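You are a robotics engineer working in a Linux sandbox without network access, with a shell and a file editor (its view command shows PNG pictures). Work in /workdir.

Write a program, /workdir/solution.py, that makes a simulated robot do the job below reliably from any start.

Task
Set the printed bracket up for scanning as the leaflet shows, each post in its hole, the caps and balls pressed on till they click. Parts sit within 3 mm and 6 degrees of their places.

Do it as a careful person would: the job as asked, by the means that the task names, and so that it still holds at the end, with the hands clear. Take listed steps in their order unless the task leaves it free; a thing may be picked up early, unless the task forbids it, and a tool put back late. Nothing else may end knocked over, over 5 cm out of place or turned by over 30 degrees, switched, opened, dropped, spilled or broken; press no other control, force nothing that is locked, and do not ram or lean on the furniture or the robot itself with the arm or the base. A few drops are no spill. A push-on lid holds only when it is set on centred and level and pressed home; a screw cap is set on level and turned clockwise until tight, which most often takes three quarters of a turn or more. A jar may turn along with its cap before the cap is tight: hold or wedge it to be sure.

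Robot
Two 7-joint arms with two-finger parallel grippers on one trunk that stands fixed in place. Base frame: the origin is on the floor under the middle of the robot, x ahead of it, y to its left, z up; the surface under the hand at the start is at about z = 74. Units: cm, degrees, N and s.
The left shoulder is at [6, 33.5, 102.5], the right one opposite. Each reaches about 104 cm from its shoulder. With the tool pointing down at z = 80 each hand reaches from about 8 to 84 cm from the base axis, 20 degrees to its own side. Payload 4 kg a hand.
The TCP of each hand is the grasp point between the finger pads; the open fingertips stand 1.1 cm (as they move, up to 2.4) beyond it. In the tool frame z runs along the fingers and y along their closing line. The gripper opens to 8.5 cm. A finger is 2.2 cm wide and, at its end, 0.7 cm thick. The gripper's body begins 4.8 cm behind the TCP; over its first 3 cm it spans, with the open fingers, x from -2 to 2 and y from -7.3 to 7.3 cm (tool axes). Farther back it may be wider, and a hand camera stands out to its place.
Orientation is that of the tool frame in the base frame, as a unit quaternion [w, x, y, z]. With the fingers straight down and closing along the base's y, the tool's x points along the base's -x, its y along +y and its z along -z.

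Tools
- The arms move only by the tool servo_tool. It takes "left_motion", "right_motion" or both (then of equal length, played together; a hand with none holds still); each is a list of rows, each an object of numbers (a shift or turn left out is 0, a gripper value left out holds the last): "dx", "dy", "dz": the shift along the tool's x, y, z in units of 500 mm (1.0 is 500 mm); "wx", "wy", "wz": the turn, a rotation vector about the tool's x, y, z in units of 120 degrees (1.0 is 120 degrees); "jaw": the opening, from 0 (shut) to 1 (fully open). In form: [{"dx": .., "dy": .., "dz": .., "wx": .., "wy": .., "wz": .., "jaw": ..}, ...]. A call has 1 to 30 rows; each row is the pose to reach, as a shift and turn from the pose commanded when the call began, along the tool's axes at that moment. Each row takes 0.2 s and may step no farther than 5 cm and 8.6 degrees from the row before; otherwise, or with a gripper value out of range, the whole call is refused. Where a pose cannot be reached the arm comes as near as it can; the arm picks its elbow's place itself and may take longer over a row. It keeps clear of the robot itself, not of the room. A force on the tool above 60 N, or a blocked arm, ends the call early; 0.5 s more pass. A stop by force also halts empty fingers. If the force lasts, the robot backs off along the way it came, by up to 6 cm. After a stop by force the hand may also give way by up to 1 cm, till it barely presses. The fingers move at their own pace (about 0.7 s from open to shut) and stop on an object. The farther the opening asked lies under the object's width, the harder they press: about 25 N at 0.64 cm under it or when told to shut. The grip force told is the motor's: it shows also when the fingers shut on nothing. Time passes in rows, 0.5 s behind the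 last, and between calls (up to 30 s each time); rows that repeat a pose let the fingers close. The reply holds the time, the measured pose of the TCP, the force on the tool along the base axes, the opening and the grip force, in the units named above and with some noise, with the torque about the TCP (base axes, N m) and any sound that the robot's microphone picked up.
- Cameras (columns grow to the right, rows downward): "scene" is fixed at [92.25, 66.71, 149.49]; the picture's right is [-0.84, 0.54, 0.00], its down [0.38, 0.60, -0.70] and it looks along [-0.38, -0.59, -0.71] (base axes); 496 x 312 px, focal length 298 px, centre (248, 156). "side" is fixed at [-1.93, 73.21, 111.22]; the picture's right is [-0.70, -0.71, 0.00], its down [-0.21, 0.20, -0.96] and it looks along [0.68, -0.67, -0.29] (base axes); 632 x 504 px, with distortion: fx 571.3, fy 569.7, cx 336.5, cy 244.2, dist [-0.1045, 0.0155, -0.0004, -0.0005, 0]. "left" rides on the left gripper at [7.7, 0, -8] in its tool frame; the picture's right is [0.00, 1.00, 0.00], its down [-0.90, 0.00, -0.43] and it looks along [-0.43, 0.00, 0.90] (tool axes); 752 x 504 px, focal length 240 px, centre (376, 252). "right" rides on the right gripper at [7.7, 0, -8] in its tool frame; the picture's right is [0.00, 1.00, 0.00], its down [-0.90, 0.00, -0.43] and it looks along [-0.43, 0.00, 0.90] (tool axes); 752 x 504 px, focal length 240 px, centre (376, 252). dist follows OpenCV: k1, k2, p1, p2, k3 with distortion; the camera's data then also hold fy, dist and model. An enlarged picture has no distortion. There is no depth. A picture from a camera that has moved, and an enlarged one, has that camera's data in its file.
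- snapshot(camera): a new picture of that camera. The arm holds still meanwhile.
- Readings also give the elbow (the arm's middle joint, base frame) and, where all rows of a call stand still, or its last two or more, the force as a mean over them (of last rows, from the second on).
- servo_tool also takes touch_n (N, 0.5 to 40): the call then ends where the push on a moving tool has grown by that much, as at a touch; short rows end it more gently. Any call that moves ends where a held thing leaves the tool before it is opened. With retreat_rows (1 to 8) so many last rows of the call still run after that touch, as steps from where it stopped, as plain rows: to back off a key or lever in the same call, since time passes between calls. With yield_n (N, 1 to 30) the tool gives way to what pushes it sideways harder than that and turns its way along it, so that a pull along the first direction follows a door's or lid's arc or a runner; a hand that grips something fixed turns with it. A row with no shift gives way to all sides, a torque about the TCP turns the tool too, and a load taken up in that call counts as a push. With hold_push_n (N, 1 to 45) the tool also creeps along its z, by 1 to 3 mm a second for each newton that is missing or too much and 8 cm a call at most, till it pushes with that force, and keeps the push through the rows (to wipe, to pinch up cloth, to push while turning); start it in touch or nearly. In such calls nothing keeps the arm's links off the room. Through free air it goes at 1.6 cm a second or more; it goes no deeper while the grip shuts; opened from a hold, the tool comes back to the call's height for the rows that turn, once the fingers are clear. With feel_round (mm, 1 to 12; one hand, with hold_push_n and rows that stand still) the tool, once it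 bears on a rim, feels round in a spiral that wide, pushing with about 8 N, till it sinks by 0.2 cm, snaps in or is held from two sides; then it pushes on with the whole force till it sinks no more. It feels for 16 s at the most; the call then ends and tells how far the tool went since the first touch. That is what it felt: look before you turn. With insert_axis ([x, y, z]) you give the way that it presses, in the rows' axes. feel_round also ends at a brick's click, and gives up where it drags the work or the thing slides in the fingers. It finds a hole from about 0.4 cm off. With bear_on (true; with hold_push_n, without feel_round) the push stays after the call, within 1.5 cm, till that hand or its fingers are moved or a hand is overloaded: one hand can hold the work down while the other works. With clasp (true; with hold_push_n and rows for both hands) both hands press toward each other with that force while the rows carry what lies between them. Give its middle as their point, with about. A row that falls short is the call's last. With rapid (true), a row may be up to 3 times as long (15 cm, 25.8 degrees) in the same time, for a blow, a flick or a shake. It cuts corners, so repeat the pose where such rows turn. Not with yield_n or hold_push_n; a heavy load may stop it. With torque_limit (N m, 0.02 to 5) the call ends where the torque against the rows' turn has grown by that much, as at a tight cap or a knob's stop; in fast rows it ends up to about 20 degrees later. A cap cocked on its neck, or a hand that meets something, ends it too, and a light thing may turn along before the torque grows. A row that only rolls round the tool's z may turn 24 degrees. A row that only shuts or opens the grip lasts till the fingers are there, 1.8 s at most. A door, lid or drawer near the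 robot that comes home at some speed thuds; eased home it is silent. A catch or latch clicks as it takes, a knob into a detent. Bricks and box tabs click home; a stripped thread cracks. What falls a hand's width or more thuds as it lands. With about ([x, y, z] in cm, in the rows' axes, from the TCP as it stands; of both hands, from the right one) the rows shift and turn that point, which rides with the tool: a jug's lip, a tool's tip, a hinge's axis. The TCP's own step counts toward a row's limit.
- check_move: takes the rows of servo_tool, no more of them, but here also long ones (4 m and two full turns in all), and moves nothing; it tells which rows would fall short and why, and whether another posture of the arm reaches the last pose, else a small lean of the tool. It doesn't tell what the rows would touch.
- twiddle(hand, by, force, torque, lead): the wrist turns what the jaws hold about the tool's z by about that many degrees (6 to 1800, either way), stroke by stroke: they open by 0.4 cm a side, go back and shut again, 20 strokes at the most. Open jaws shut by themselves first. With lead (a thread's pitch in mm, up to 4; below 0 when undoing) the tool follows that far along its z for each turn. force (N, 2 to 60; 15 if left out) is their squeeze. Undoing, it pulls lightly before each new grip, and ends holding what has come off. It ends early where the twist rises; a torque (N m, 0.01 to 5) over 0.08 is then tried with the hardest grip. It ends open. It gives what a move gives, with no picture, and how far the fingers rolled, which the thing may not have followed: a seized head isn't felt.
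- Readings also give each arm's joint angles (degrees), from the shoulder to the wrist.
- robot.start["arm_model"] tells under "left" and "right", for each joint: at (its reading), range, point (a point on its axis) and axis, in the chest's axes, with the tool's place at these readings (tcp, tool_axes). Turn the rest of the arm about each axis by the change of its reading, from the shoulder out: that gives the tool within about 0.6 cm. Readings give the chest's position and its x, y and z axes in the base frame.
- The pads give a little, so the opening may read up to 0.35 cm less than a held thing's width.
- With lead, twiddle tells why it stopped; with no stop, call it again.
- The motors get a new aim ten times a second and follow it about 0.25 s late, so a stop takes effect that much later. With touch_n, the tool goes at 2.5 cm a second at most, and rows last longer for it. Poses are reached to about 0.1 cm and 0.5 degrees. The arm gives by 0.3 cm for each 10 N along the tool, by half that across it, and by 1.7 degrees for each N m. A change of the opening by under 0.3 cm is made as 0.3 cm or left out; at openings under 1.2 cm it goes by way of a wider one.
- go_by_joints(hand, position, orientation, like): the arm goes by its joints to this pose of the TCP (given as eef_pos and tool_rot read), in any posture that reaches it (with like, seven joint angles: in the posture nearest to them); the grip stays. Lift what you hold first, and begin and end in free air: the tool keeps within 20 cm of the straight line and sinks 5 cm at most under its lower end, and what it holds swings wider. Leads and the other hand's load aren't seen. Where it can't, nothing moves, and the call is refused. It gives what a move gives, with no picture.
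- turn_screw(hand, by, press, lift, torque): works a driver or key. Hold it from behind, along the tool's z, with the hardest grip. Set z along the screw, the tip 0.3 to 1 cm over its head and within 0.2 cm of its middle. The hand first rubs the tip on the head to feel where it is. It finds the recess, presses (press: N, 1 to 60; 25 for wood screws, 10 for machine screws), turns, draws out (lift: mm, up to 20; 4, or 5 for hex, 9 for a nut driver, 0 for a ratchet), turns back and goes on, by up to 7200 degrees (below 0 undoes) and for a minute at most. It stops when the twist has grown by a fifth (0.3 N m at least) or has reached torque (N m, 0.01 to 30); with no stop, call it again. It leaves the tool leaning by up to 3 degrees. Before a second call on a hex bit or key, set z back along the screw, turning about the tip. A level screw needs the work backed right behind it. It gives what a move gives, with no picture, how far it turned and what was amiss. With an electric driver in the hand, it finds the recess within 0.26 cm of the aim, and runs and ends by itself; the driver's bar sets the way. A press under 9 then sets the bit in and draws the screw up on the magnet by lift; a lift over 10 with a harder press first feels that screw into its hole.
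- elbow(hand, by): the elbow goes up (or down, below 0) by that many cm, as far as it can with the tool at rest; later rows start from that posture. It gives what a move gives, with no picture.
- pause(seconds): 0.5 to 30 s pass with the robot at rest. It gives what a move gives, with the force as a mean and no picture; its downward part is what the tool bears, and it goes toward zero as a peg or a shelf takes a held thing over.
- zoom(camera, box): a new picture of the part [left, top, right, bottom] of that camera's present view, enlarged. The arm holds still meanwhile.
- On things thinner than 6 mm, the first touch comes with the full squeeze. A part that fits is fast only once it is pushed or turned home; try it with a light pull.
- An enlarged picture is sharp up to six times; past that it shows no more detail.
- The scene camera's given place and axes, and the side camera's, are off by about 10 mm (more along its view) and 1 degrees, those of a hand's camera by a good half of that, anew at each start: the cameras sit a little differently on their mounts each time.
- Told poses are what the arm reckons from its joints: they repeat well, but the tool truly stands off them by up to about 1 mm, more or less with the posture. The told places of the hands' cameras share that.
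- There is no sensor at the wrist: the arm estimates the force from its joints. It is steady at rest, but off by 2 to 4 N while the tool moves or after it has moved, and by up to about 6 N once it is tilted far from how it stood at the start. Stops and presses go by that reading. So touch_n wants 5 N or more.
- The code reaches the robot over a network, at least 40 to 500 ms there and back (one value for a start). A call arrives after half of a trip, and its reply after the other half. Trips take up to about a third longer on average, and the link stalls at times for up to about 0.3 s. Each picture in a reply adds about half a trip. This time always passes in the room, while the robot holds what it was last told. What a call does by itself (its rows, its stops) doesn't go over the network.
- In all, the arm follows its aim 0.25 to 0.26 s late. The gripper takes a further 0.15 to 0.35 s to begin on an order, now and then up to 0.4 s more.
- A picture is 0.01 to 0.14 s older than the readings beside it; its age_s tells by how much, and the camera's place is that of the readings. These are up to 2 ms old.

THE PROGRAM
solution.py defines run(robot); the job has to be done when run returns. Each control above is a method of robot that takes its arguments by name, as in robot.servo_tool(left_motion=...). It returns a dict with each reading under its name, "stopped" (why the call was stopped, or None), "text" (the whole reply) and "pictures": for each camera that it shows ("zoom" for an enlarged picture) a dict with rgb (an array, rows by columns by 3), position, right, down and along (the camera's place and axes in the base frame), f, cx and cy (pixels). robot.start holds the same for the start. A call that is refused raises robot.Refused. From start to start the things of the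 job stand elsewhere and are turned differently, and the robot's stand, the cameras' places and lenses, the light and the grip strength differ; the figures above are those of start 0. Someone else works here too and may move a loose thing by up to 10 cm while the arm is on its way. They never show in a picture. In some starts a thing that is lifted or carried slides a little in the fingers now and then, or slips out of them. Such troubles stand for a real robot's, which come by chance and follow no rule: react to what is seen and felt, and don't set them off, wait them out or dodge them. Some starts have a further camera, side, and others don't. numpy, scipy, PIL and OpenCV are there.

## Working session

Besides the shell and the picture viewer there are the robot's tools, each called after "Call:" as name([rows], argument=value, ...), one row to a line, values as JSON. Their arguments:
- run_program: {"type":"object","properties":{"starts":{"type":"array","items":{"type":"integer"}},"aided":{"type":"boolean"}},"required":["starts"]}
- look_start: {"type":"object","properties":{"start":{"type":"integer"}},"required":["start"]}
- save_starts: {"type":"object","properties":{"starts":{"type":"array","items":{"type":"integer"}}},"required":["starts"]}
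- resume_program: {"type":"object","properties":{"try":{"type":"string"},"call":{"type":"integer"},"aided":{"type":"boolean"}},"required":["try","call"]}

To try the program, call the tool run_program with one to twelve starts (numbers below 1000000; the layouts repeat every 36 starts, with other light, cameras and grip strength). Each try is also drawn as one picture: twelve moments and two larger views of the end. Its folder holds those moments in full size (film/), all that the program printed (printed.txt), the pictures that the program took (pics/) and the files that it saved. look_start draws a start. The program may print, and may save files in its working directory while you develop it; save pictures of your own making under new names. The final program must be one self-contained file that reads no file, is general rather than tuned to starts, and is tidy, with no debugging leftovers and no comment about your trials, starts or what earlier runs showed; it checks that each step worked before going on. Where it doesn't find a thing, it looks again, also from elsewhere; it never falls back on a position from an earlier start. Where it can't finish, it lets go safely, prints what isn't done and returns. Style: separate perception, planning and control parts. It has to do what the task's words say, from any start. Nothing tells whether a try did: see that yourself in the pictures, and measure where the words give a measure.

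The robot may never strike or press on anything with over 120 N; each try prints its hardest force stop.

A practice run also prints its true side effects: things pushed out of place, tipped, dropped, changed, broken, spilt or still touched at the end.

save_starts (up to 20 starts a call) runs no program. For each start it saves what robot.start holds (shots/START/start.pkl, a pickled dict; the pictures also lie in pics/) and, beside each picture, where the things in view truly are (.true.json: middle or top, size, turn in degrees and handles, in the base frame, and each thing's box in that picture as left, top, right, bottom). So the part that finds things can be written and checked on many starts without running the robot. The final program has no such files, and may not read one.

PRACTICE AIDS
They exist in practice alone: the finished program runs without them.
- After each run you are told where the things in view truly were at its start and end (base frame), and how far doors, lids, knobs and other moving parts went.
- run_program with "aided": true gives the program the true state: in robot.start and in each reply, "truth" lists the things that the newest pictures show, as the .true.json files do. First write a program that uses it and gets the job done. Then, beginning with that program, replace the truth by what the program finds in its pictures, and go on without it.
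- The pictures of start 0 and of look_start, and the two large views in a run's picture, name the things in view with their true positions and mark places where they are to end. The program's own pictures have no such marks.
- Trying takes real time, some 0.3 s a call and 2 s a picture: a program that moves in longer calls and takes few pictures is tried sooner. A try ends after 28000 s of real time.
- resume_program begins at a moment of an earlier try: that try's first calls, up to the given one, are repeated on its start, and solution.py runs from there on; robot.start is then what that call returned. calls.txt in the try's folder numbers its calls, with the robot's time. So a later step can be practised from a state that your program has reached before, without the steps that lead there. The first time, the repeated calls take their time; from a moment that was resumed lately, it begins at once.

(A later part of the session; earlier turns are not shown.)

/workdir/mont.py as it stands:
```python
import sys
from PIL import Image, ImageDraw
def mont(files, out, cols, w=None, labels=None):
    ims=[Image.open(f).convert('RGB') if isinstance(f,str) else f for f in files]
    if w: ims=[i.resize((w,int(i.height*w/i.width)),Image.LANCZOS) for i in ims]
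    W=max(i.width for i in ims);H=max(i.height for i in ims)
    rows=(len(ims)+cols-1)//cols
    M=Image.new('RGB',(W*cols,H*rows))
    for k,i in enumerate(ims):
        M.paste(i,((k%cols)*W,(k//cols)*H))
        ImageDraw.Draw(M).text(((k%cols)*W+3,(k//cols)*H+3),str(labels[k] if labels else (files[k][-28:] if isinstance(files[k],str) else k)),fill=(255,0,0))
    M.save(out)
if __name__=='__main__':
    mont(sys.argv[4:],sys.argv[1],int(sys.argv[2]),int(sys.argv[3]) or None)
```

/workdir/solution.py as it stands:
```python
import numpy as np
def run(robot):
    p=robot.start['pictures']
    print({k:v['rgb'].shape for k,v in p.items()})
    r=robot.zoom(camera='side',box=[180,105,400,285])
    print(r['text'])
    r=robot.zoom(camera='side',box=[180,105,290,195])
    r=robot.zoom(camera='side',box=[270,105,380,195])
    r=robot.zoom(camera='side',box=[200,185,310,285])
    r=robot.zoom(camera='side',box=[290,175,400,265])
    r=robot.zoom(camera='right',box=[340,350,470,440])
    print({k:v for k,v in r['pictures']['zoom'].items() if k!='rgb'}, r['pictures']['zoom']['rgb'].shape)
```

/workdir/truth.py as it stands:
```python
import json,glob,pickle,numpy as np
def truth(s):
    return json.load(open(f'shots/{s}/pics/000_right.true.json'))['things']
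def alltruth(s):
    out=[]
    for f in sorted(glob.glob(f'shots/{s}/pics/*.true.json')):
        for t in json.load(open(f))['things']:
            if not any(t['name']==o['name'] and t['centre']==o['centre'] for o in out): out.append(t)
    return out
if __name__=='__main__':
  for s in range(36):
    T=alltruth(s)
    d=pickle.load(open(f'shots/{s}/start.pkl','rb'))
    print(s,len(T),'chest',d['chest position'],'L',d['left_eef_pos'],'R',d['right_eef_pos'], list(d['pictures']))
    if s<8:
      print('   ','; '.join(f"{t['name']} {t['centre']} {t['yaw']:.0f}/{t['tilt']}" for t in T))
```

```bash
cd /workdir; ls -R runs/003_start0; cat runs/003_start0/calls.txt; python3 mont.py v/a.png 3 0 runs/003_start0/pics/*zoom.png
```

```text
runs/003_start0:
calls.txt
film
film.png
pics
printed.txt
solution.py

runs/003_start0/film:
00_0s.png
01_0s.png
02_0s.png
03_0s.png
04_0s.png
05_0s.png
06_2s.png
07_2s.png
08_2s.png
09_2s.png
10_2s.png
11_2s.png

runs/003_start0/pics:
000_left.json
000_left.png
000_right.json
000_right.png
000_scene.json
000_scene.png
000_side.json
000_side.png
001_zoom.json
001_zoom.png
002_zoom.json
002_zoom.png
003_zoom.json
003_zoom.png
004_zoom.json
004_zoom.png
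005_zoom.json
005_zoom.png
006_zoom.json
006_zoom.png
1 0.1 s zoom
2 0.4 s zoom
3 0.8 s zoom
4 1.0 s zoom
5 1.2 s zoom
6 1.7 s zoom
```

View /workdir/v/a.png

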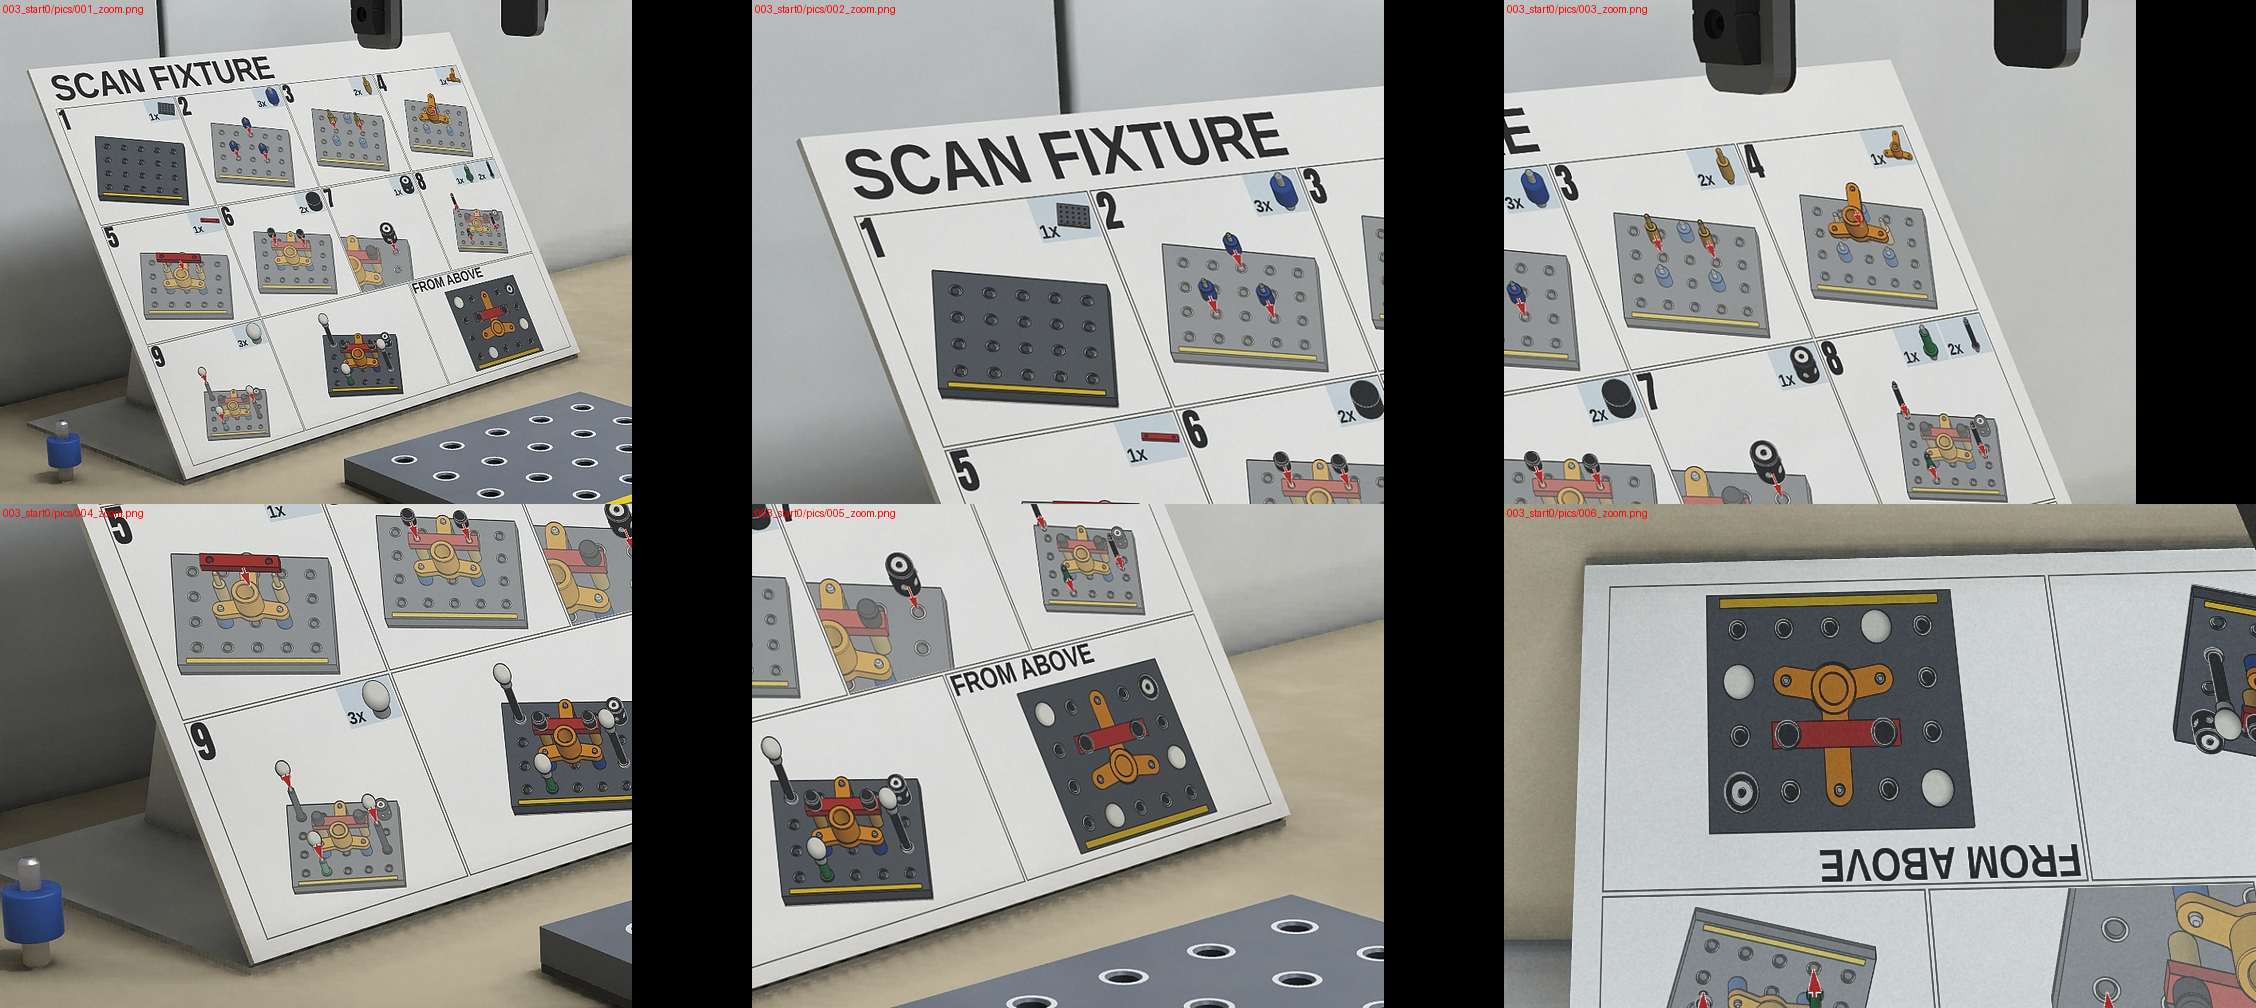

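View /workdir/runs/003_start0/film.png

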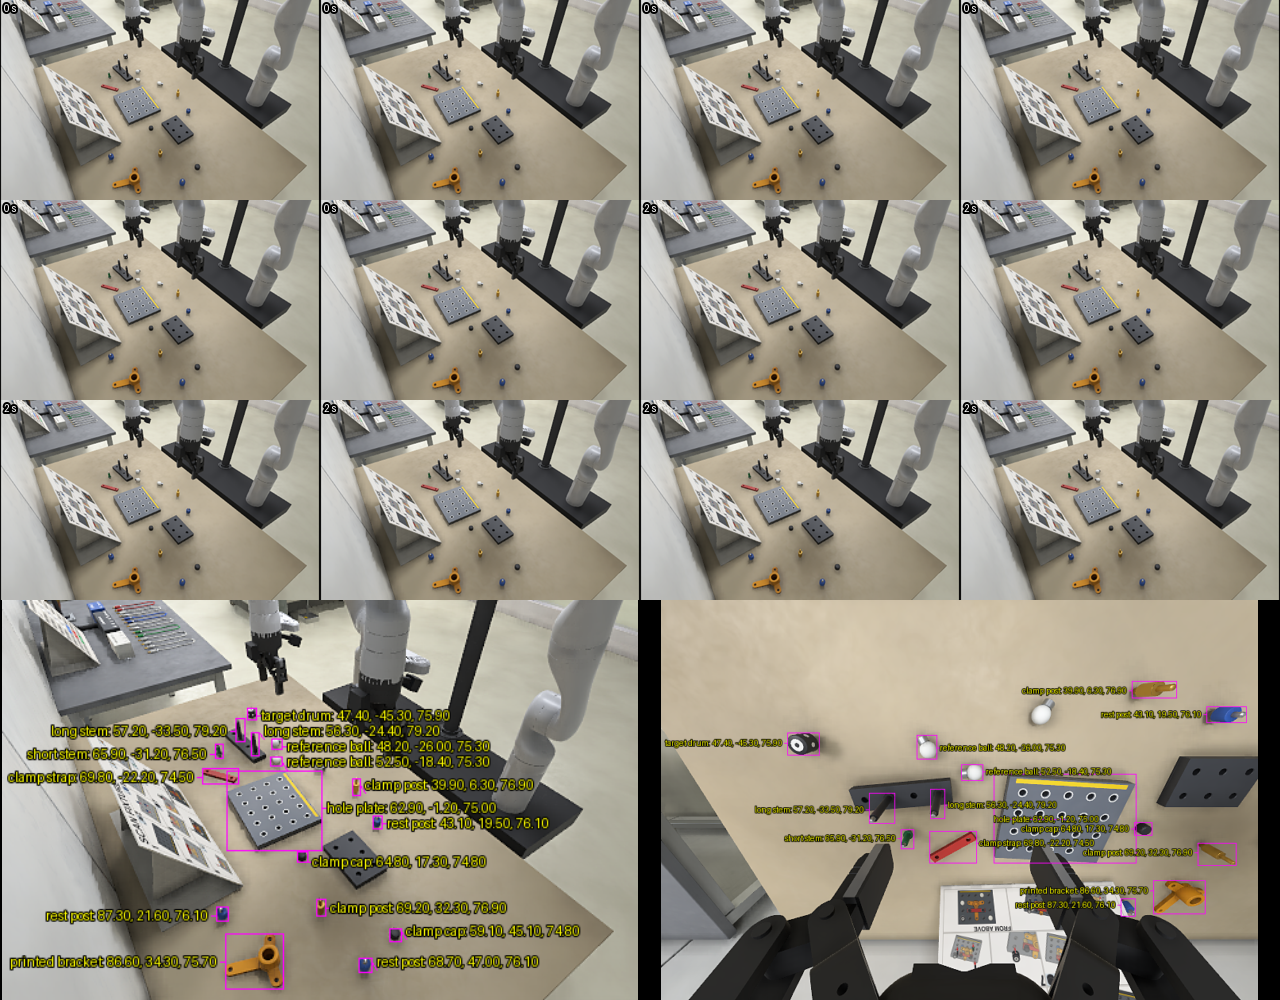

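```bash
cd /workdir; cat > t1.py <<'E'
import pickle,numpy as np,cv2
from PIL import Image
from mont import mont
ims=[]
for s in range(36):
    d=pickle.load(open(f'shots/{s}/start.pkl','rb'))
    im=d['pictures']['right']['rgb']
    ims.append(Image.fromarray(im[300:470,280:620]))
mont(ims,'v/a.png',6,None,list(range(36)))
E
python3 t1.py
```

```text
(no output)
```

View /workdir/v/a.png

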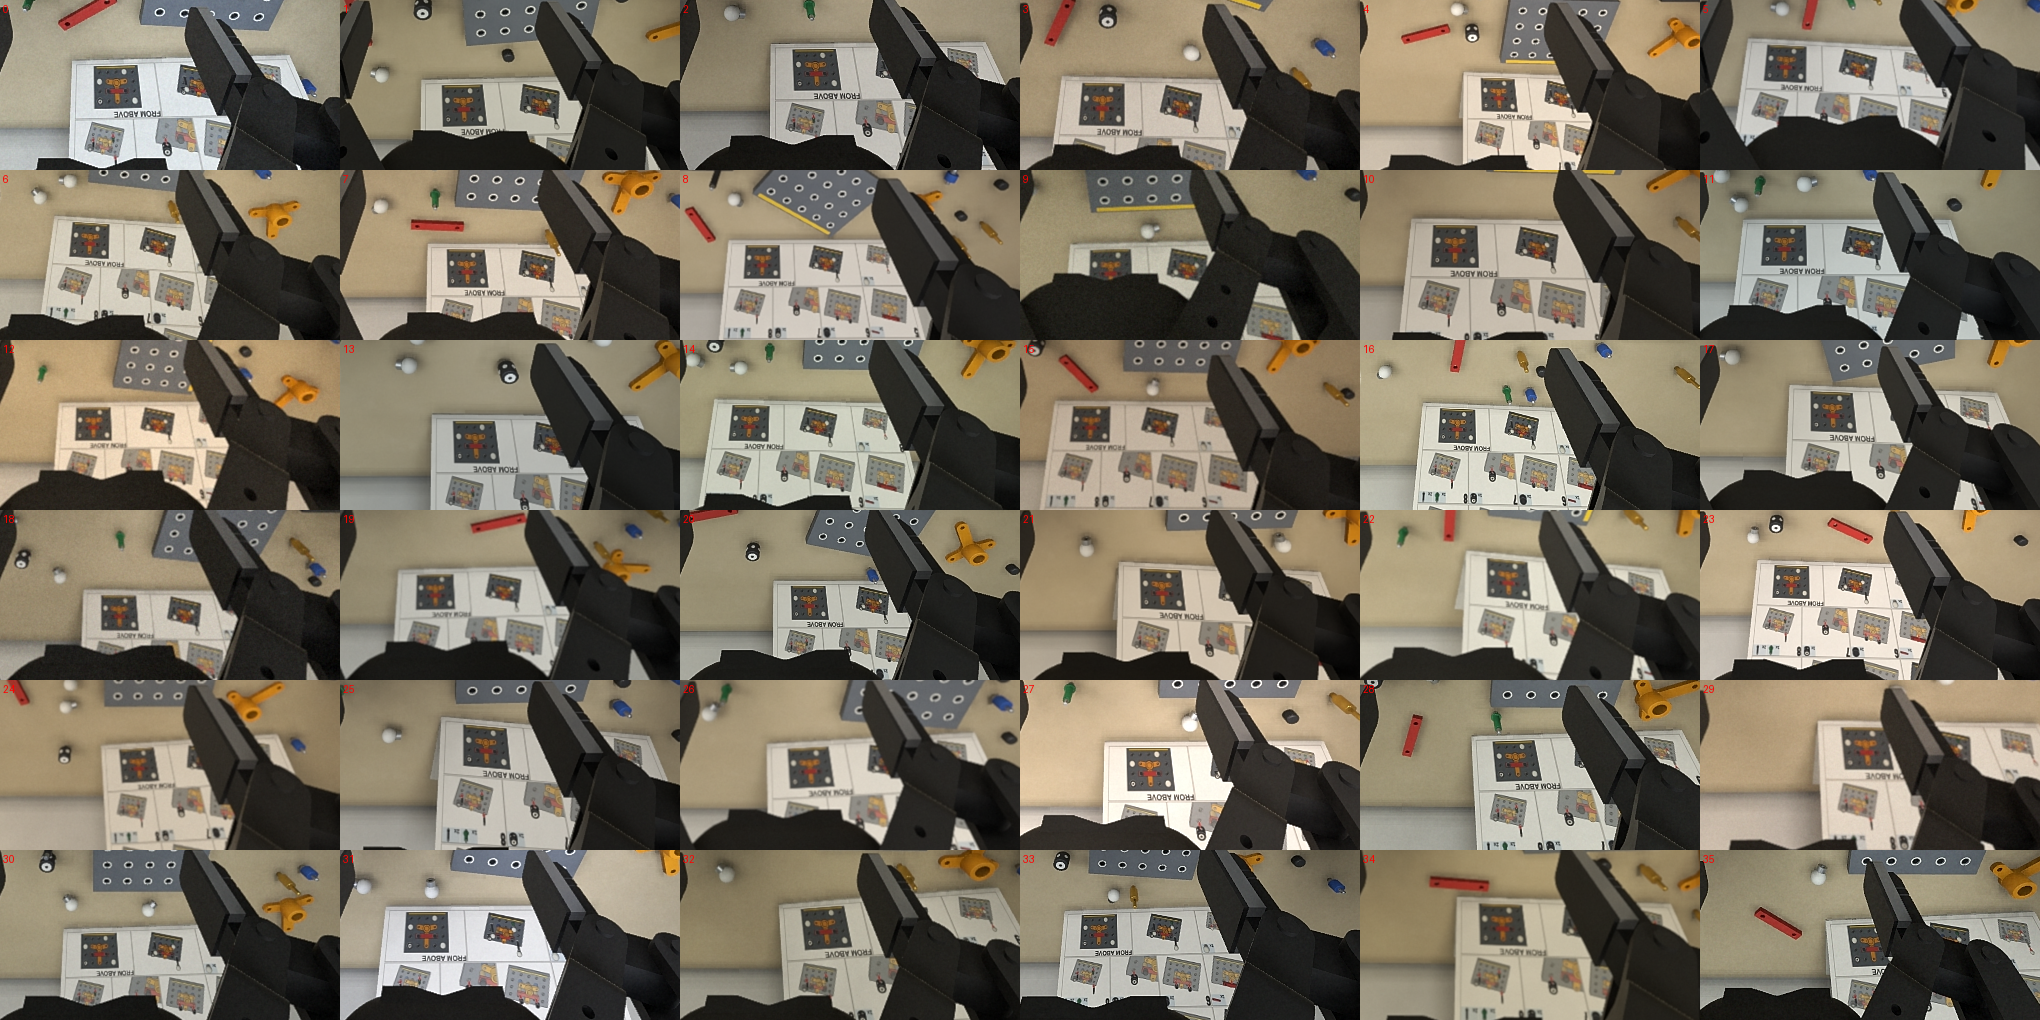

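```bash
cd /workdir; cat > t2.py <<'E'
import pickle,numpy as np
from scipy.spatial.transform import Rotation as Rot
from truth import *
np.set_printoptions(precision=2,suppress=True,linewidth=200)
for s in range(36):
    d=pickle.load(open(f'shots/{s}/start.pkl','rb'))
    o=f'{s:2d} '
    for h in ('left','right'):
        p=d['pictures'][h];q=d[h+'_tool_rot'];R=Rot.from_quat([*q[1:],q[0]]).as_matrix()
        o+=f"{h} {R.T@(p['position']-d[h+'_eef_pos'])} al {R.T@p['along']} f {p['f']} {p['rgb'].shape[:2]} {'dist' in p} "
    pl=[t for t in alltruth(s) if t['name']=='hole plate'][0]
    print(o,pl['centre'],pl['yaw'])
import collections
D=collections.defaultdict(list)
for s in range(36):
    for t in alltruth(s): D[t['name']].append(t['centre']+t['size']+[t['tilt']])
for k,v in D.items():
    v=np.array(v);print(k,len(v),v.min(0),v.max(0))
E
python3 t2.py
```

```text
 0 left [ 7.72  0.09 -7.96] al [-0.43 -0.    0.9 ] f 240.4 (504, 752) False right [ 7.71  0.11 -7.9 ] al [-0.43 -0.    0.9 ] f 240.4 (504, 752) False  [62.9, -1.2, 75.0] -94.0
 1 left [ 7.6   0.07 -7.93] al [-0.43  0.    0.9 ] f 240.4 (504, 752) False right [ 7.56  0.08 -7.88] al [-0.43 -0.    0.9 ] f 240.4 (504, 752) False  [65.6, -7.4, 75.0] -83.0
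 2 left [ 7.64 -0.07 -7.96] al [-0.43 -0.    0.9 ] f 240.4 (504, 752) False right [ 7.64 -0.1  -7.92] al [-0.43 -0.    0.9 ] f 240.4 (504, 752) False  [40.8, 9.6, 75.0] -87.0
 3 left [ 7.64 -0.13 -7.93] al [-0.43  0.    0.9 ] f 240.4 (504, 752) False right [ 7.65 -0.14 -7.88] al [-0.43 -0.    0.9 ] f 240.4 (504, 752) False  [53.3, -9.0, 75.0] 70.0
 4 left [ 7.47  0.05 -7.35] al [-0.43 -0.    0.9 ] f 240.4 (504, 752) False right [ 7.74  0.04 -7.91] al [-0.43 -0.    0.9 ] f 240.4 (504, 752) False  [72.9, 3.2, 75.0] 89.0
 5 left [ 7.79  0.07 -7.95] al [-0.43  0.    0.9 ] f 240.4 (504, 752) False right [ 7.81  0.08 -7.92] al [-0.43 -0.    0.9 ] f 240.4 (504, 752) False  [52.3, 1.5, 75.0] -4.0
 6 left [ 7.58 -0.07 -7.95] al [-0.43  0.    0.9 ] f 240.4 (504, 752) False right [ 7.59 -0.08 -7.87] al [-0.43  0.    0.9 ] f 240.4 (504, 752) False  [62.3, 2.4, 75.0] -98.0
 7 left [ 7.71  0.12 -7.95] al [-0.43  0.    0.9 ] f 240.4 (504, 752) False right [ 7.66  0.1  -7.89] al [-0.43  0.    0.9 ] f 240.4 (504, 752) False  [67.9, -8.8, 75.0] -93.0
 8 left [ 7.61  0.05 -7.93] al [-0.43  0.    0.9 ] f 240.4 (504, 752) False right [ 7.62  0.07 -7.89] al [-0.43  0.    0.9 ] f 240.4 (504, 752) False  [70.7, -6.7, 75.0] 54.0
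 9 left [ 7.78  0.   -7.95] al [-0.43 -0.    0.9 ] f 240.4 (504, 752) False right [ 7.73  0.04 -7.82] al [-0.43 -0.    0.9 ] f 240.4 (504, 752) False  [68.9, -7.9, 75.0] 93.0
10 left [ 7.66 -0.1  -7.95] al [-0.43  0.    0.9 ] f 240.4 (504, 752) False right [ 7.69 -0.11 -7.88] al [-0.43 -0.    0.9 ] f 240.4 (504, 752) False  [62.1, 6.5, 75.0] 88.0
11 left [ 7.69  0.06 -7.95] al [-0.43 -0.    0.9 ] f 240.4 (504, 752) False right [ 7.71  0.1  -7.91] al [-0.43  0.    0.9 ] f 240.4 (504, 752) False  [54.9, -0.4, 75.0] -172.0
12 left [ 7.71  0.11 -7.94] al [-0.43  0.    0.9 ] f 240.4 (504, 752) False right [ 7.66  0.11 -7.92] al [-0.43  0.    0.9 ] f 240.4 (504, 752) False  [68.5, -2.7, 75.0] 173.0
13 left [ 7.69 -0.1  -7.89] al [-0.43  0.    0.9 ] f 240.4 (504, 752) False right [ 7.58 -0.09 -7.88] al [-0.43  0.    0.9 ] f 240.4 (504, 752) False  [52.3, -10.6, 75.0] 180.0
14 left [ 7.6  -0.08 -7.96] al [-0.43  0.    0.9 ] f 240.4 (504, 752) False right [ 7.59 -0.07 -7.88] al [-0.43  0.    0.9 ] f 240.4 (504, 752) False  [66.5, -10.0, 75.0] -90.0
15 left [ 7.76 -0.04 -7.92] al [-0.43  0.    0.9 ] f 240.4 (504, 752) False right [ 7.76 -0.11 -7.88] al [-0.43  0.    0.9 ] f 240.4 (504, 752) False  [64.0, 4.7, 75.0] -93.0
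16 left [ 7.57 -0.03 -7.55] al [-0.43 -0.    0.9 ] f 240.4 (504, 752) False right [ 7.81 -0.07 -7.88] al [-0.43  0.    0.9 ] f 240.4 (504, 752) False  [46.8, 3.8, 75.0] 14.0
17 left [ 7.63  0.09 -7.96] al [-0.43  0.    0.9 ] f 240.4 (504, 752) False right [ 7.63  0.07 -7.91] al [-0.43 -0.    0.9 ] f 240.4 (504, 752) False  [66.8, -0.3, 75.0] -75.0
18 left [ 7.75  0.08 -7.96] al [-0.43 -0.    0.9 ] f 240.4 (504, 752) False right [ 7.76  0.1  -7.89] al [-0.43 -0.    0.9 ] f 240.4 (504, 752) False  [68.3, 7.8, 75.0] -98.0
19 left [ 7.56  0.12 -7.82] al [-0.43 -0.    0.9 ] f 240.4 (504, 752) False right [ 7.57  0.05 -7.84] al [-0.43 -0.    0.9 ] f 240.4 (504, 752) False  [42.2, 5.5, 75.0] -60.0
20 left [ 7.66 -0.1  -7.9 ] al [-0.43 -0.    0.9 ] f 240.4 (504, 752) False right [ 7.7  -0.1  -7.89] al [-0.43 -0.    0.9 ] f 240.4 (504, 752) False  [69.3, 8.8, 75.0] -104.0
21 left [ 7.8  -0.08 -7.93] al [-0.43  0.    0.9 ] f 240.4 (504, 752) False right [ 7.82 -0.05 -7.84] al [-0.43 -0.    0.9 ] f 240.4 (504, 752) False  [62.6, -1.1, 75.0] -88.0
22 left [ 7.61 -0.02 -7.95] al [-0.43  0.    0.9 ] f 240.4 (504, 752) False right [ 7.6  -0.02 -7.93] al [-0.43  0.    0.9 ] f 240.4 (504, 752) False  [58.6, -7.5, 75.0] 173.0
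23 left [ 7.62  0.07 -7.95] al [-0.43 -0.    0.9 ] f 240.4 (504, 752) False right [ 7.63  0.06 -7.92] al [-0.43 -0.    0.9 ] f 240.4 (504, 752) False  [45.1, -0.7, 75.0] -45.0
24 left [ 7.69 -0.1  -7.97] al [-0.43  0.    0.9 ] f 240.4 (504, 752) False right [ 7.7  -0.06 -7.91] al [-0.43 -0.    0.9 ] f 240.4 (504, 752) False  [66.5, -15.0, 75.0] -90.0
25 left [ 7.78 -0.02 -7.94] al [-0.43 -0.    0.9 ] f 240.4 (504, 752) False right [ 7.77 -0.04 -7.93] al [-0.43 -0.    0.9 ] f 240.4 (504, 752) False  [61.5, -10.2, 75.0] -88.0
26 left [ 7.64 -0.12 -7.92] al [-0.43  0.    0.9 ] f 240.4 (504, 752) False right [ 7.66 -0.14 -7.89] al [-0.43  0.    0.9 ] f 240.4 (504, 752) False  [70.3, 8.2, 75.0] -96.0
27 left [ 7.63  0.06 -7.95] al [-0.43 -0.    0.9 ] f 240.4 (504, 752) False right [ 7.62  0.03 -7.92] al [-0.43 -0.    0.9 ] f 240.4 (504, 752) False  [61.5, 0.0, 75.0] -90.0
28 left [ 7.66 -0.11 -7.94] al [-0.43  0.    0.9 ] f 240.4 (504, 752) False right [ 7.68 -0.11 -7.87] al [-0.43  0.    0.9 ] f 240.4 (504, 752) False  [66.5, 0.0, 75.0] -90.0
29 left [ 7.56  0.02 -7.93] al [-0.43 -0.    0.9 ] f 240.4 (504, 752) False right [ 7.56  0.02 -7.83] al [-0.43  0.    0.9 ] f 240.4 (504, 752) False  [53.2, -8.6, 75.0] 84.0
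30 left [ 7.64 -0.07 -7.96] al [-0.43  0.    0.9 ] f 240.4 (504, 752) False right [ 7.64 -0.09 -7.89] al [-0.43  0.    0.9 ] f 240.4 (504, 752) False  [66.5, 0.0, 75.0] -90.0
31 left [ 7.77  0.02 -7.94] al [-0.43  0.    0.9 ] f 240.4 (504, 752) False right [ 7.75  0.01 -7.92] al [-0.43  0.    0.9 ] f 240.4 (504, 752) False  [65.0, -3.9, 75.0] -97.0
32 left [ 7.76 -0.05 -7.94] al [-0.43  0.    0.9 ] f 240.4 (504, 752) False right [ 7.8  -0.01 -7.88] al [-0.43  0.    0.9 ] f 240.4 (504, 752) False  [57.6, 1.6, 75.0] -1.0
33 left [ 7.59 -0.06 -7.93] al [-0.43  0.    0.9 ] f 240.4 (504, 752) False right [ 7.62 -0.05 -7.89] al [-0.43  0.    0.9 ] f 240.4 (504, 752) False  [62.8, -12.4, 75.0] -95.0
34 left [ 7.78 -0.03 -7.93] al [-0.43  0.    0.9 ] f 240.4 (504, 752) False right [ 7.8  -0.03 -7.89] al [-0.43  0.    0.9 ] f 240.4 (504, 752) False  [61.6, 9.9, 75.0] -87.0
35 left [ 7.66 -0.11 -7.92] al [-0.43 -0.    0.9 ] f 240.4 (504, 752) False right [ 7.6  -0.12 -7.72] al [-0.43 -0.    0.9 ] f 240.4 (504, 752) False  [61.5, 0.0, 75.0] -90.0
hole plate 36 [ 40.8 -15.   75.   22.4  18.4   2.    0. ] [72.9  9.9 75.  22.4 18.4  2.   0. ]
rest post 108 [ 32.2 -17.8  75.1   2.2   2.2   4.2   0. ] [90.1 50.7 76.1  2.2  2.2  4.2 90. ]
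clamp post 72 [ 33.  -24.3  74.9   1.8   1.8   5.9   0. ] [86.9 50.1 76.9  1.8  1.8  5.9 90. ]
printed bracket 36 [42.8  7.6 75.7 10.7 11.   3.4  0. ] [86.6 49.8 75.7 10.7 11.   3.4  0. ]
clamp strap 36 [ 35.1 -48.5  74.5  11.2   2.    1.    0. ] [85.4  1.7 74.5 11.2  2.   1.   0. ]
long stem 72 [ 36.1 -43.6  79.2   2.    2.    9.3   0. ] [63.4 -6.8 79.2  2.   2.   9.3  0. ]
short stem 36 [ 37.9 -48.9  76.5   2.    2.    5.1   0. ] [79.2 -0.3 76.5  2.   2.   5.1  0. ]
target drum 36 [ 34.3 -48.   75.9   3.    3.    3.8   0. ] [90.1 12.8 75.9  3.   3.   3.8  0. ]
clamp cap 72 [34.4 -8.9 74.8  2.2  2.2  1.6  0. ] [86.8 57.8 74.8  2.2  2.2  1.6  0. ]
reference ball 72 [ 34.1 -47.9  75.3   2.8   2.8   3.6  76. ] [82.4 12.7 75.3  2.8  2.8  3.6 76. ]
```

```bash
cd /workdir; cat > t3.py <<'E'
import pickle,numpy as np
from truth import *
import matplotlib
E
python3 t3.py 2>&1 | tail -1; cat > t3.py <<'E'
import pickle,numpy as np,cv2
from truth import *
from PIL import Image
from mont import mont
for s in range(36):
    for t in alltruth(s):
        if t['tilt'] not in (0,76): print(s,t['name'],t['centre'],t['yaw'],t['tilt'])
# top-down mosaics
ims=[]
for s in range(36):
    d=pickle.load(open(f'shots/{s}/start.pkl','rb'))
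    k=4
    ys=65-np.arange(130*k)/k; xs=105-np.arange(85*k)/k
    Y,X=np.meshgrid(ys,xs)
    out=np.zeros(X.shape+(3,),np.uint8)
    for h in ('left','right'):
        p=d['pictures'][h]
        P=np.stack([X,Y,np.full_like(X,75)],-1)-p['position']
        z=P@p['along'];u=P@p['right']/z*p['f']+p['cx'];v=P@p['down']/z*p['f']+p['cy']
        w=cv2.remap(p['rgb'],u.astype('f4'),v.astype('f4'),cv2.INTER_LINEAR)
        mid=(d['left_eef_pos'][1]+d['right_eef_pos'][1])/2
        m=(Y>mid) if h=='left' else (Y<=mid)
        out[m]=w[m]
    ims.append(Image.fromarray(out))
mont(ims[:12],'v/a.png',3,None,list(range(12)))
mont(ims[12:24],'v/b.png',3,None,list(range(12,24)))
mont(ims[24:],'v/c.png',3,None,list(range(24,36)))
E
python3 t3.py
```

```text
ModuleNotFoundError: No module named 'matplotlib'
8 rest post [67.7, 20.6, 75.1] 82.0 90
17 rest post [63.8, 28.0, 75.1] -108.0 90
20 rest post [56.4, 24.1, 75.1] -19.0 90
29 clamp post [54.7, 28.2, 74.9] -11.0 90
```

View /workdir/v/b.png

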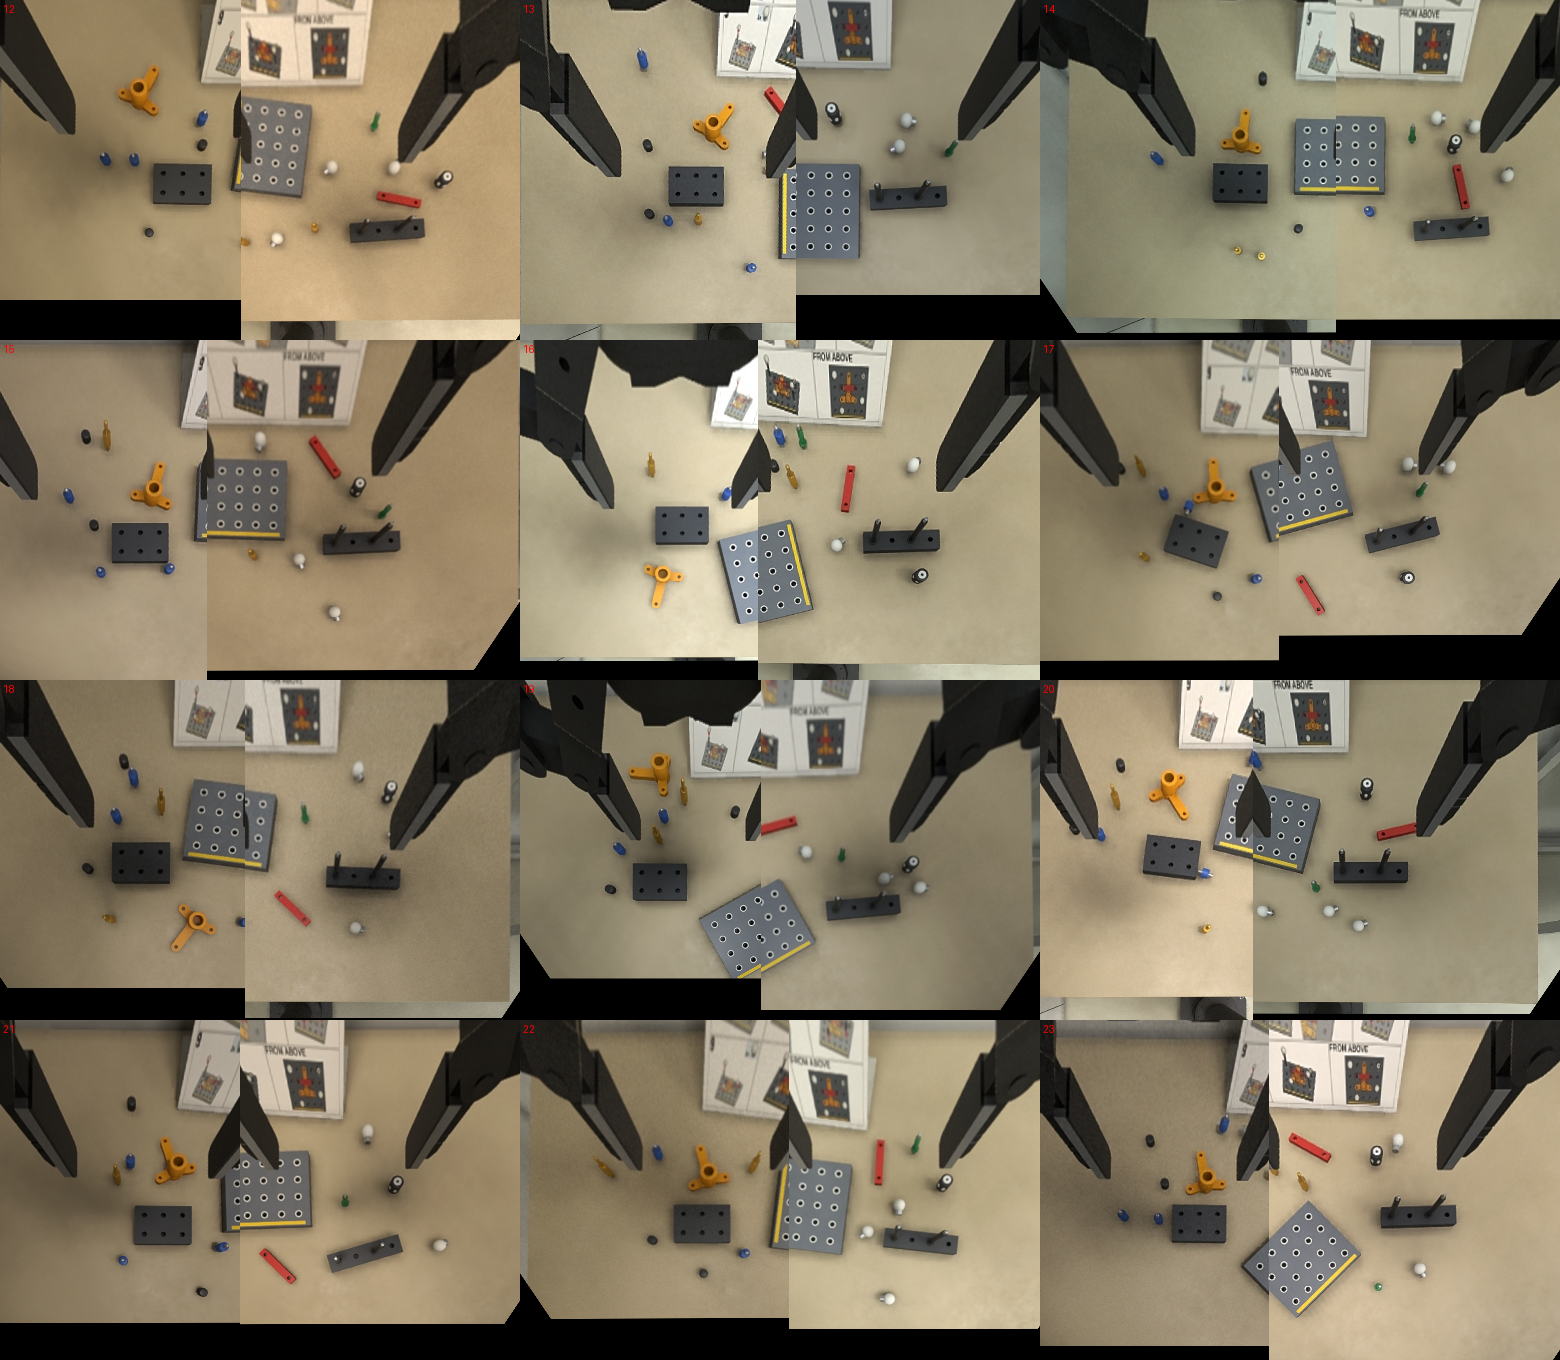

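```bash
cd /workdir; cat > base.py <<'E'
import numpy as np, time, pickle
from scipy.spatial.transform import Rotation as Rot
np.set_printoptions(precision=3,suppress=True,linewidth=200)
def q2R(q): return Rot.from_quat([q[1],q[2],q[3],q[0]]).as_matrix()
def Rz(a): return Rot.from_euler('z',a,degrees=True).as_matrix()
def Ry(a): return Rot.from_euler('y',a,degrees=True).as_matrix()
def Rx(a): return Rot.from_euler('x',a,degrees=True).as_matrix()
DOWN=np.diag([-1.,1,-1])
def down(yaw=0,pitch=0): return Rz(yaw)@DOWN@Ry(pitch)
class Arm:
    def __init__(s,robot,h):
        s.r=robot;s.h=h;s.last=robot.start;s.p,s.R=s.meas()
    def meas(s): return np.array(s.last[s.h+'_eef_pos']),q2R(s.last[s.h+'_tool_rot'])
    def row(s,p,R,jaw=None):
        d=s.R.T@(p-s.p)/50;w=Rot.from_matrix(s.R.T@R).as_rotvec(degrees=True)/120
        r=dict(dx=d[0],dy=d[1],dz=d[2],wx=w[0],wy=w[1],wz=w[2])
        if jaw is not None:r['jaw']=jaw
        return {k:float(v) for k,v in r.items()}
    def go(s,p=None,R=None,jaw=None,step=4.,astep=8.,hold=1,**kw):
        p=s.p if p is None else np.array(p,float);R=s.R if R is None else R
        p0,R0=s.p,s.R
        w=Rot.from_matrix(R0.T@R).as_rotvec(degrees=True)
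        n=int(max(1,np.ceil(np.linalg.norm(p-p0)/step),np.ceil(np.linalg.norm(w)/astep)))
        P=[(p0+(p-p0)*k/n,R0@Rot.from_rotvec(w*k/n,degrees=True).as_matrix()) for k in range(1,n+1)]
        P+=[P[-1]]*hold
        while P:
            c,P=P[:30],P[30:]
            s.last=s.r.servo_tool(**{s.h+'_motion':[s.row(a,b,jaw) for a,b in c]},**kw)
            s.p,s.R=c[-1]
            if s.last['stopped']:
                s.p,s.R=s.meas();break
        return s.last
def proj(pic,P):
    d=np.array(P,float)-pic['position'];z=d@pic['along']
    return np.stack([d@pic['right']/z*pic['f']+pic['cx'],d@pic['down']/z*pic['f']+pic['cy']],-1)
E
cat > mk.sh <<'E'
#!/bin/bash
# usage: mk.sh body.py  -> solution.py = base.py + body
cat base.py $1 > solution.py
E
chmod +x mk.sh
cat > e1.py <<'E'
def run(robot):
    L=Arm(robot,'left');R=Arm(robot,'right')
    t=time.time()
    r=L.go([50,25,100],down(0));print(time.time()-t,r['text'],list(r.get('pictures',{})), list(r))
    def look(A,P,yaw,pitch,dist,size=4.5):
        Rt=down(yaw,pitch)
        P=np.array(P,float)
        # put the point 25 deg above the tool axis in the picture
        dirn=Rt@np.array([-0.0,0,1.]); 
        cam=P-dirn*dist
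        p=cam-Rt@np.array([7.7,0,-8])
        hi=max(p[2],92)
        A.go([A.p[0],A.p[1],hi]);A.go([p[0],p[1],hi],Rt);A.go(p,Rt,hold=2)
        pic=robot.snapshot(camera=A.h)['pictures'][A.h]
        u,v=proj(pic,P);s=size/dist*240
        robot.zoom(camera=A.h,box=[float(u-1.5*s),float(v-s),float(u+1.5*s),float(v+s)])
    look(L,[43.1,19.5,76.1],0,0,20)
    look(L,[69.2,32.3,76.9],0,0,20)
    look(L,[64.8,17.3,74.8],0,0,20)
    look(L,[86.6,34.3,75.7],0,0,22,7)
    L.go([50,35,100],down(0))
    look(R,[48.2,-26,75.3],0,0,24)
    look(R,[47.4,-45.3,75.9],0,0,20)
    look(R,[69.8,-22.2,74.5],0,0,24,6)
    look(R,[62.9,-1.2,76],0,0,24,10)
    R.go([40,-25,105],down(0))
    sc=robot.start['pictures']['side']
    for b in ([95,265,200,350],[150,250,255,335],[135,325,240,410],[340,285,445,370],[410,265,515,350],[440,195,545,280],[500,200,605,285],[380,200,485,285],[240,280,345,365]):
        robot.zoom(camera='side',box=b)
E
./mk.sh e1.py
```

```text
(no output)
```

Call:
run_program(starts=[0])

```text
start 0: the program ran to its end; ended at 51 s after 52 calls; force stops 0; side effects: none; picture: runs/004_start0/film.png
truly, at the start (base frame, cm): hole plate middle [62.9, -1.2, 75.0], turned -94.0 degrees; rest post middle [68.7, 47.0, 76.1], turned -120.0 degrees; rest post middle [87.3, 21.6, 76.1], turned -54.0 degrees; rest post middle [43.1, 19.5, 76.1], turned 137.0 degrees; clamp post middle [39.9, 6.3, 76.9], turned 137.0 degrees; clamp post middle [69.2, 32.3, 76.9], turned 14.0 degrees; printed bracket middle [86.6, 34.3, 75.7], turned -109.0 degrees; clamp strap middle [69.8, -22.2, 74.5], turned 125.0 degrees; long stem middle [56.3, -24.4, 79.2], turned -84.0 degrees; long stem middle [57.2, -33.5, 79.2], turned -84.0 degrees; short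 stem middle [65.9, -31.2, 76.5], turned -167.0 degrees; target drum middle [47.4, -45.3, 75.9], turned -125.0 degrees; clamp cap middle [64.8, 17.3, 74.8], turned -154.0 degrees; clamp cap middle [59.1, 45.1, 74.8], turned -146.0 degrees; reference ball middle [48.2, -26.0, 75.3], turned -151.0 degrees; reference ball middle [52.5, -18.4, 75.3], turned -79.0 degrees
truly, at the end (base frame, cm): hole plate middle [62.9, -1.2, 75.0], turned -94.0 degrees; rest post middle [68.7, 47.0, 76.1], turned -120.0 degrees; rest post middle [87.3, 21.6, 76.1], turned -54.0 degrees; rest post middle [43.1, 19.5, 76.1], turned 137.0 degrees; clamp post middle [39.9, 6.3, 76.9], turned 137.0 degrees; clamp post middle [69.2, 32.3, 76.9], turned 14.0 degrees; printed bracket middle [86.6, 34.3, 75.7], turned -109.0 degrees; clamp strap middle [69.8, -22.2, 74.5], turned 125.0 degrees; long stem middle [56.3, -24.4, 79.2], turned -84.0 degrees; long stem middle [57.2, -33.5, 79.2], turned -84.0 degrees; short stem middle [65.9, -31.2, 76.5], turned -167.0 degrees; target drum middle [47.4, -45.3, 75.9], turned -125.0 degrees; clamp cap middle [64.8, 17.3, 74.8], turned -154.0 degrees; clamp cap middle [59.1, 45.1, 74.8], turned -146.0 degrees; reference ball middle [48.2, -26.0, 75.3], turned -151.0 degrees; reference ball middle [52.5, -18.4, 75.3], turned -79.0 degrees
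1.4608919620513916 t: 1.2
left_eef_pos: [49.98, 25.01, 99.99]
left_tool_rot: [0.0, -0.001, 1.0, -0.001]
left_ft_force: [1.1, 0.8, -1.0]
left_ft_torque: [-0.21, -0.01, -0.09]
left_width: 8.52
left_grip_force: 0.0
left_joint angles: [-5.8, 23.1, -23.1, 88.2, 9.3, 70.6, 161.1]
left_elbow: [22.12, 35.19, 141.29]
right_eef_pos: [50.37, -20.54, 99.65]
right_tool_rot: [0.0, 0.001, 1.0, 0.001]
right_ft_force: [0.0, -0.1, -0.3]
right_ft_torque: [0.02, 0.02, -0.01]
right_width: 8.52
right_grip_force: 0.2
right_joint angles: [-15.1, 31.3, -49.8, 85.4, 24.2, 74.5, 142.9]
right_elbow: [26.5, -39.3, 138.71]
left joints allow a turn about the tool's z of: [60.0, -360.0]
chest position: [0.01, 0.02, 102.48]
chest axes: [[1.0, 0.0, 0.0], [0.0, 1.0, 0.0], [0.0, 0.0, 1.0]] [] ['stopped', 'text', 't', 'left_eef_pos', 'left_tool_rot', 'left_ft_force', 'left_ft_torque', 'left_width', 'left_grip_force', 'left_joint angles', 'left_elbow', 'right_eef_pos', 'right_tool_rot', 'right_ft_force', 'right_ft_torque', 'right_width', 'right_grip_force', 'right_joint angles', 'right_elbow', "left joints allow a turn about the tool's z of", 'chest position', 'chest axes', 'pictures']
```

```bash
cd /workdir; ls runs/004_start0/pics/*.png | tr '\n' ' '; Z=(runs/004_start0/pics/*zoom.png); python3 mont.py v/a.png 3 640 ${Z[@]:0:8};python3 mont.py v/b.png 3 0 ${Z[@]:8:9}
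```

```text
runs/004_start0/pics/000_left.png runs/004_start0/pics/000_right.png runs/004_start0/pics/000_scene.png runs/004_start0/pics/000_side.png runs/004_start0/pics/006_left.png runs/004_start0/pics/007_zoom.png runs/004_start0/pics/012_left.png runs/004_start0/pics/013_zoom.png runs/004_start0/pics/017_left.png runs/004_start0/pics/019_zoom.png runs/004_start0/pics/023_left.png runs/004_start0/pics/024_zoom.png runs/004_start0/pics/031_right.png runs/004_start0/pics/032_zoom.png runs/004_start0/pics/037_right.png runs/004_start0/pics/038_zoom.png runs/004_start0/pics/043_right.png runs/004_start0/pics/044_zoom.png runs/004_start0/pics/048_right.png runs/004_start0/pics/050_zoom.png runs/004_start0/pics/052_zoom.png runs/004_start0/pics/053_zoom.png runs/004_start0/pics/054_zoom.png runs/004_start0/pics/055_zoom.png runs/004_start0/pics/056_zoom.png runs/004_start0/pics/057_zoom.png runs/004_start0/pics/059_zoom.png runs/004_start0/pics/060_zoom.png runs/004_start0/pics/061_zoom.png 
```

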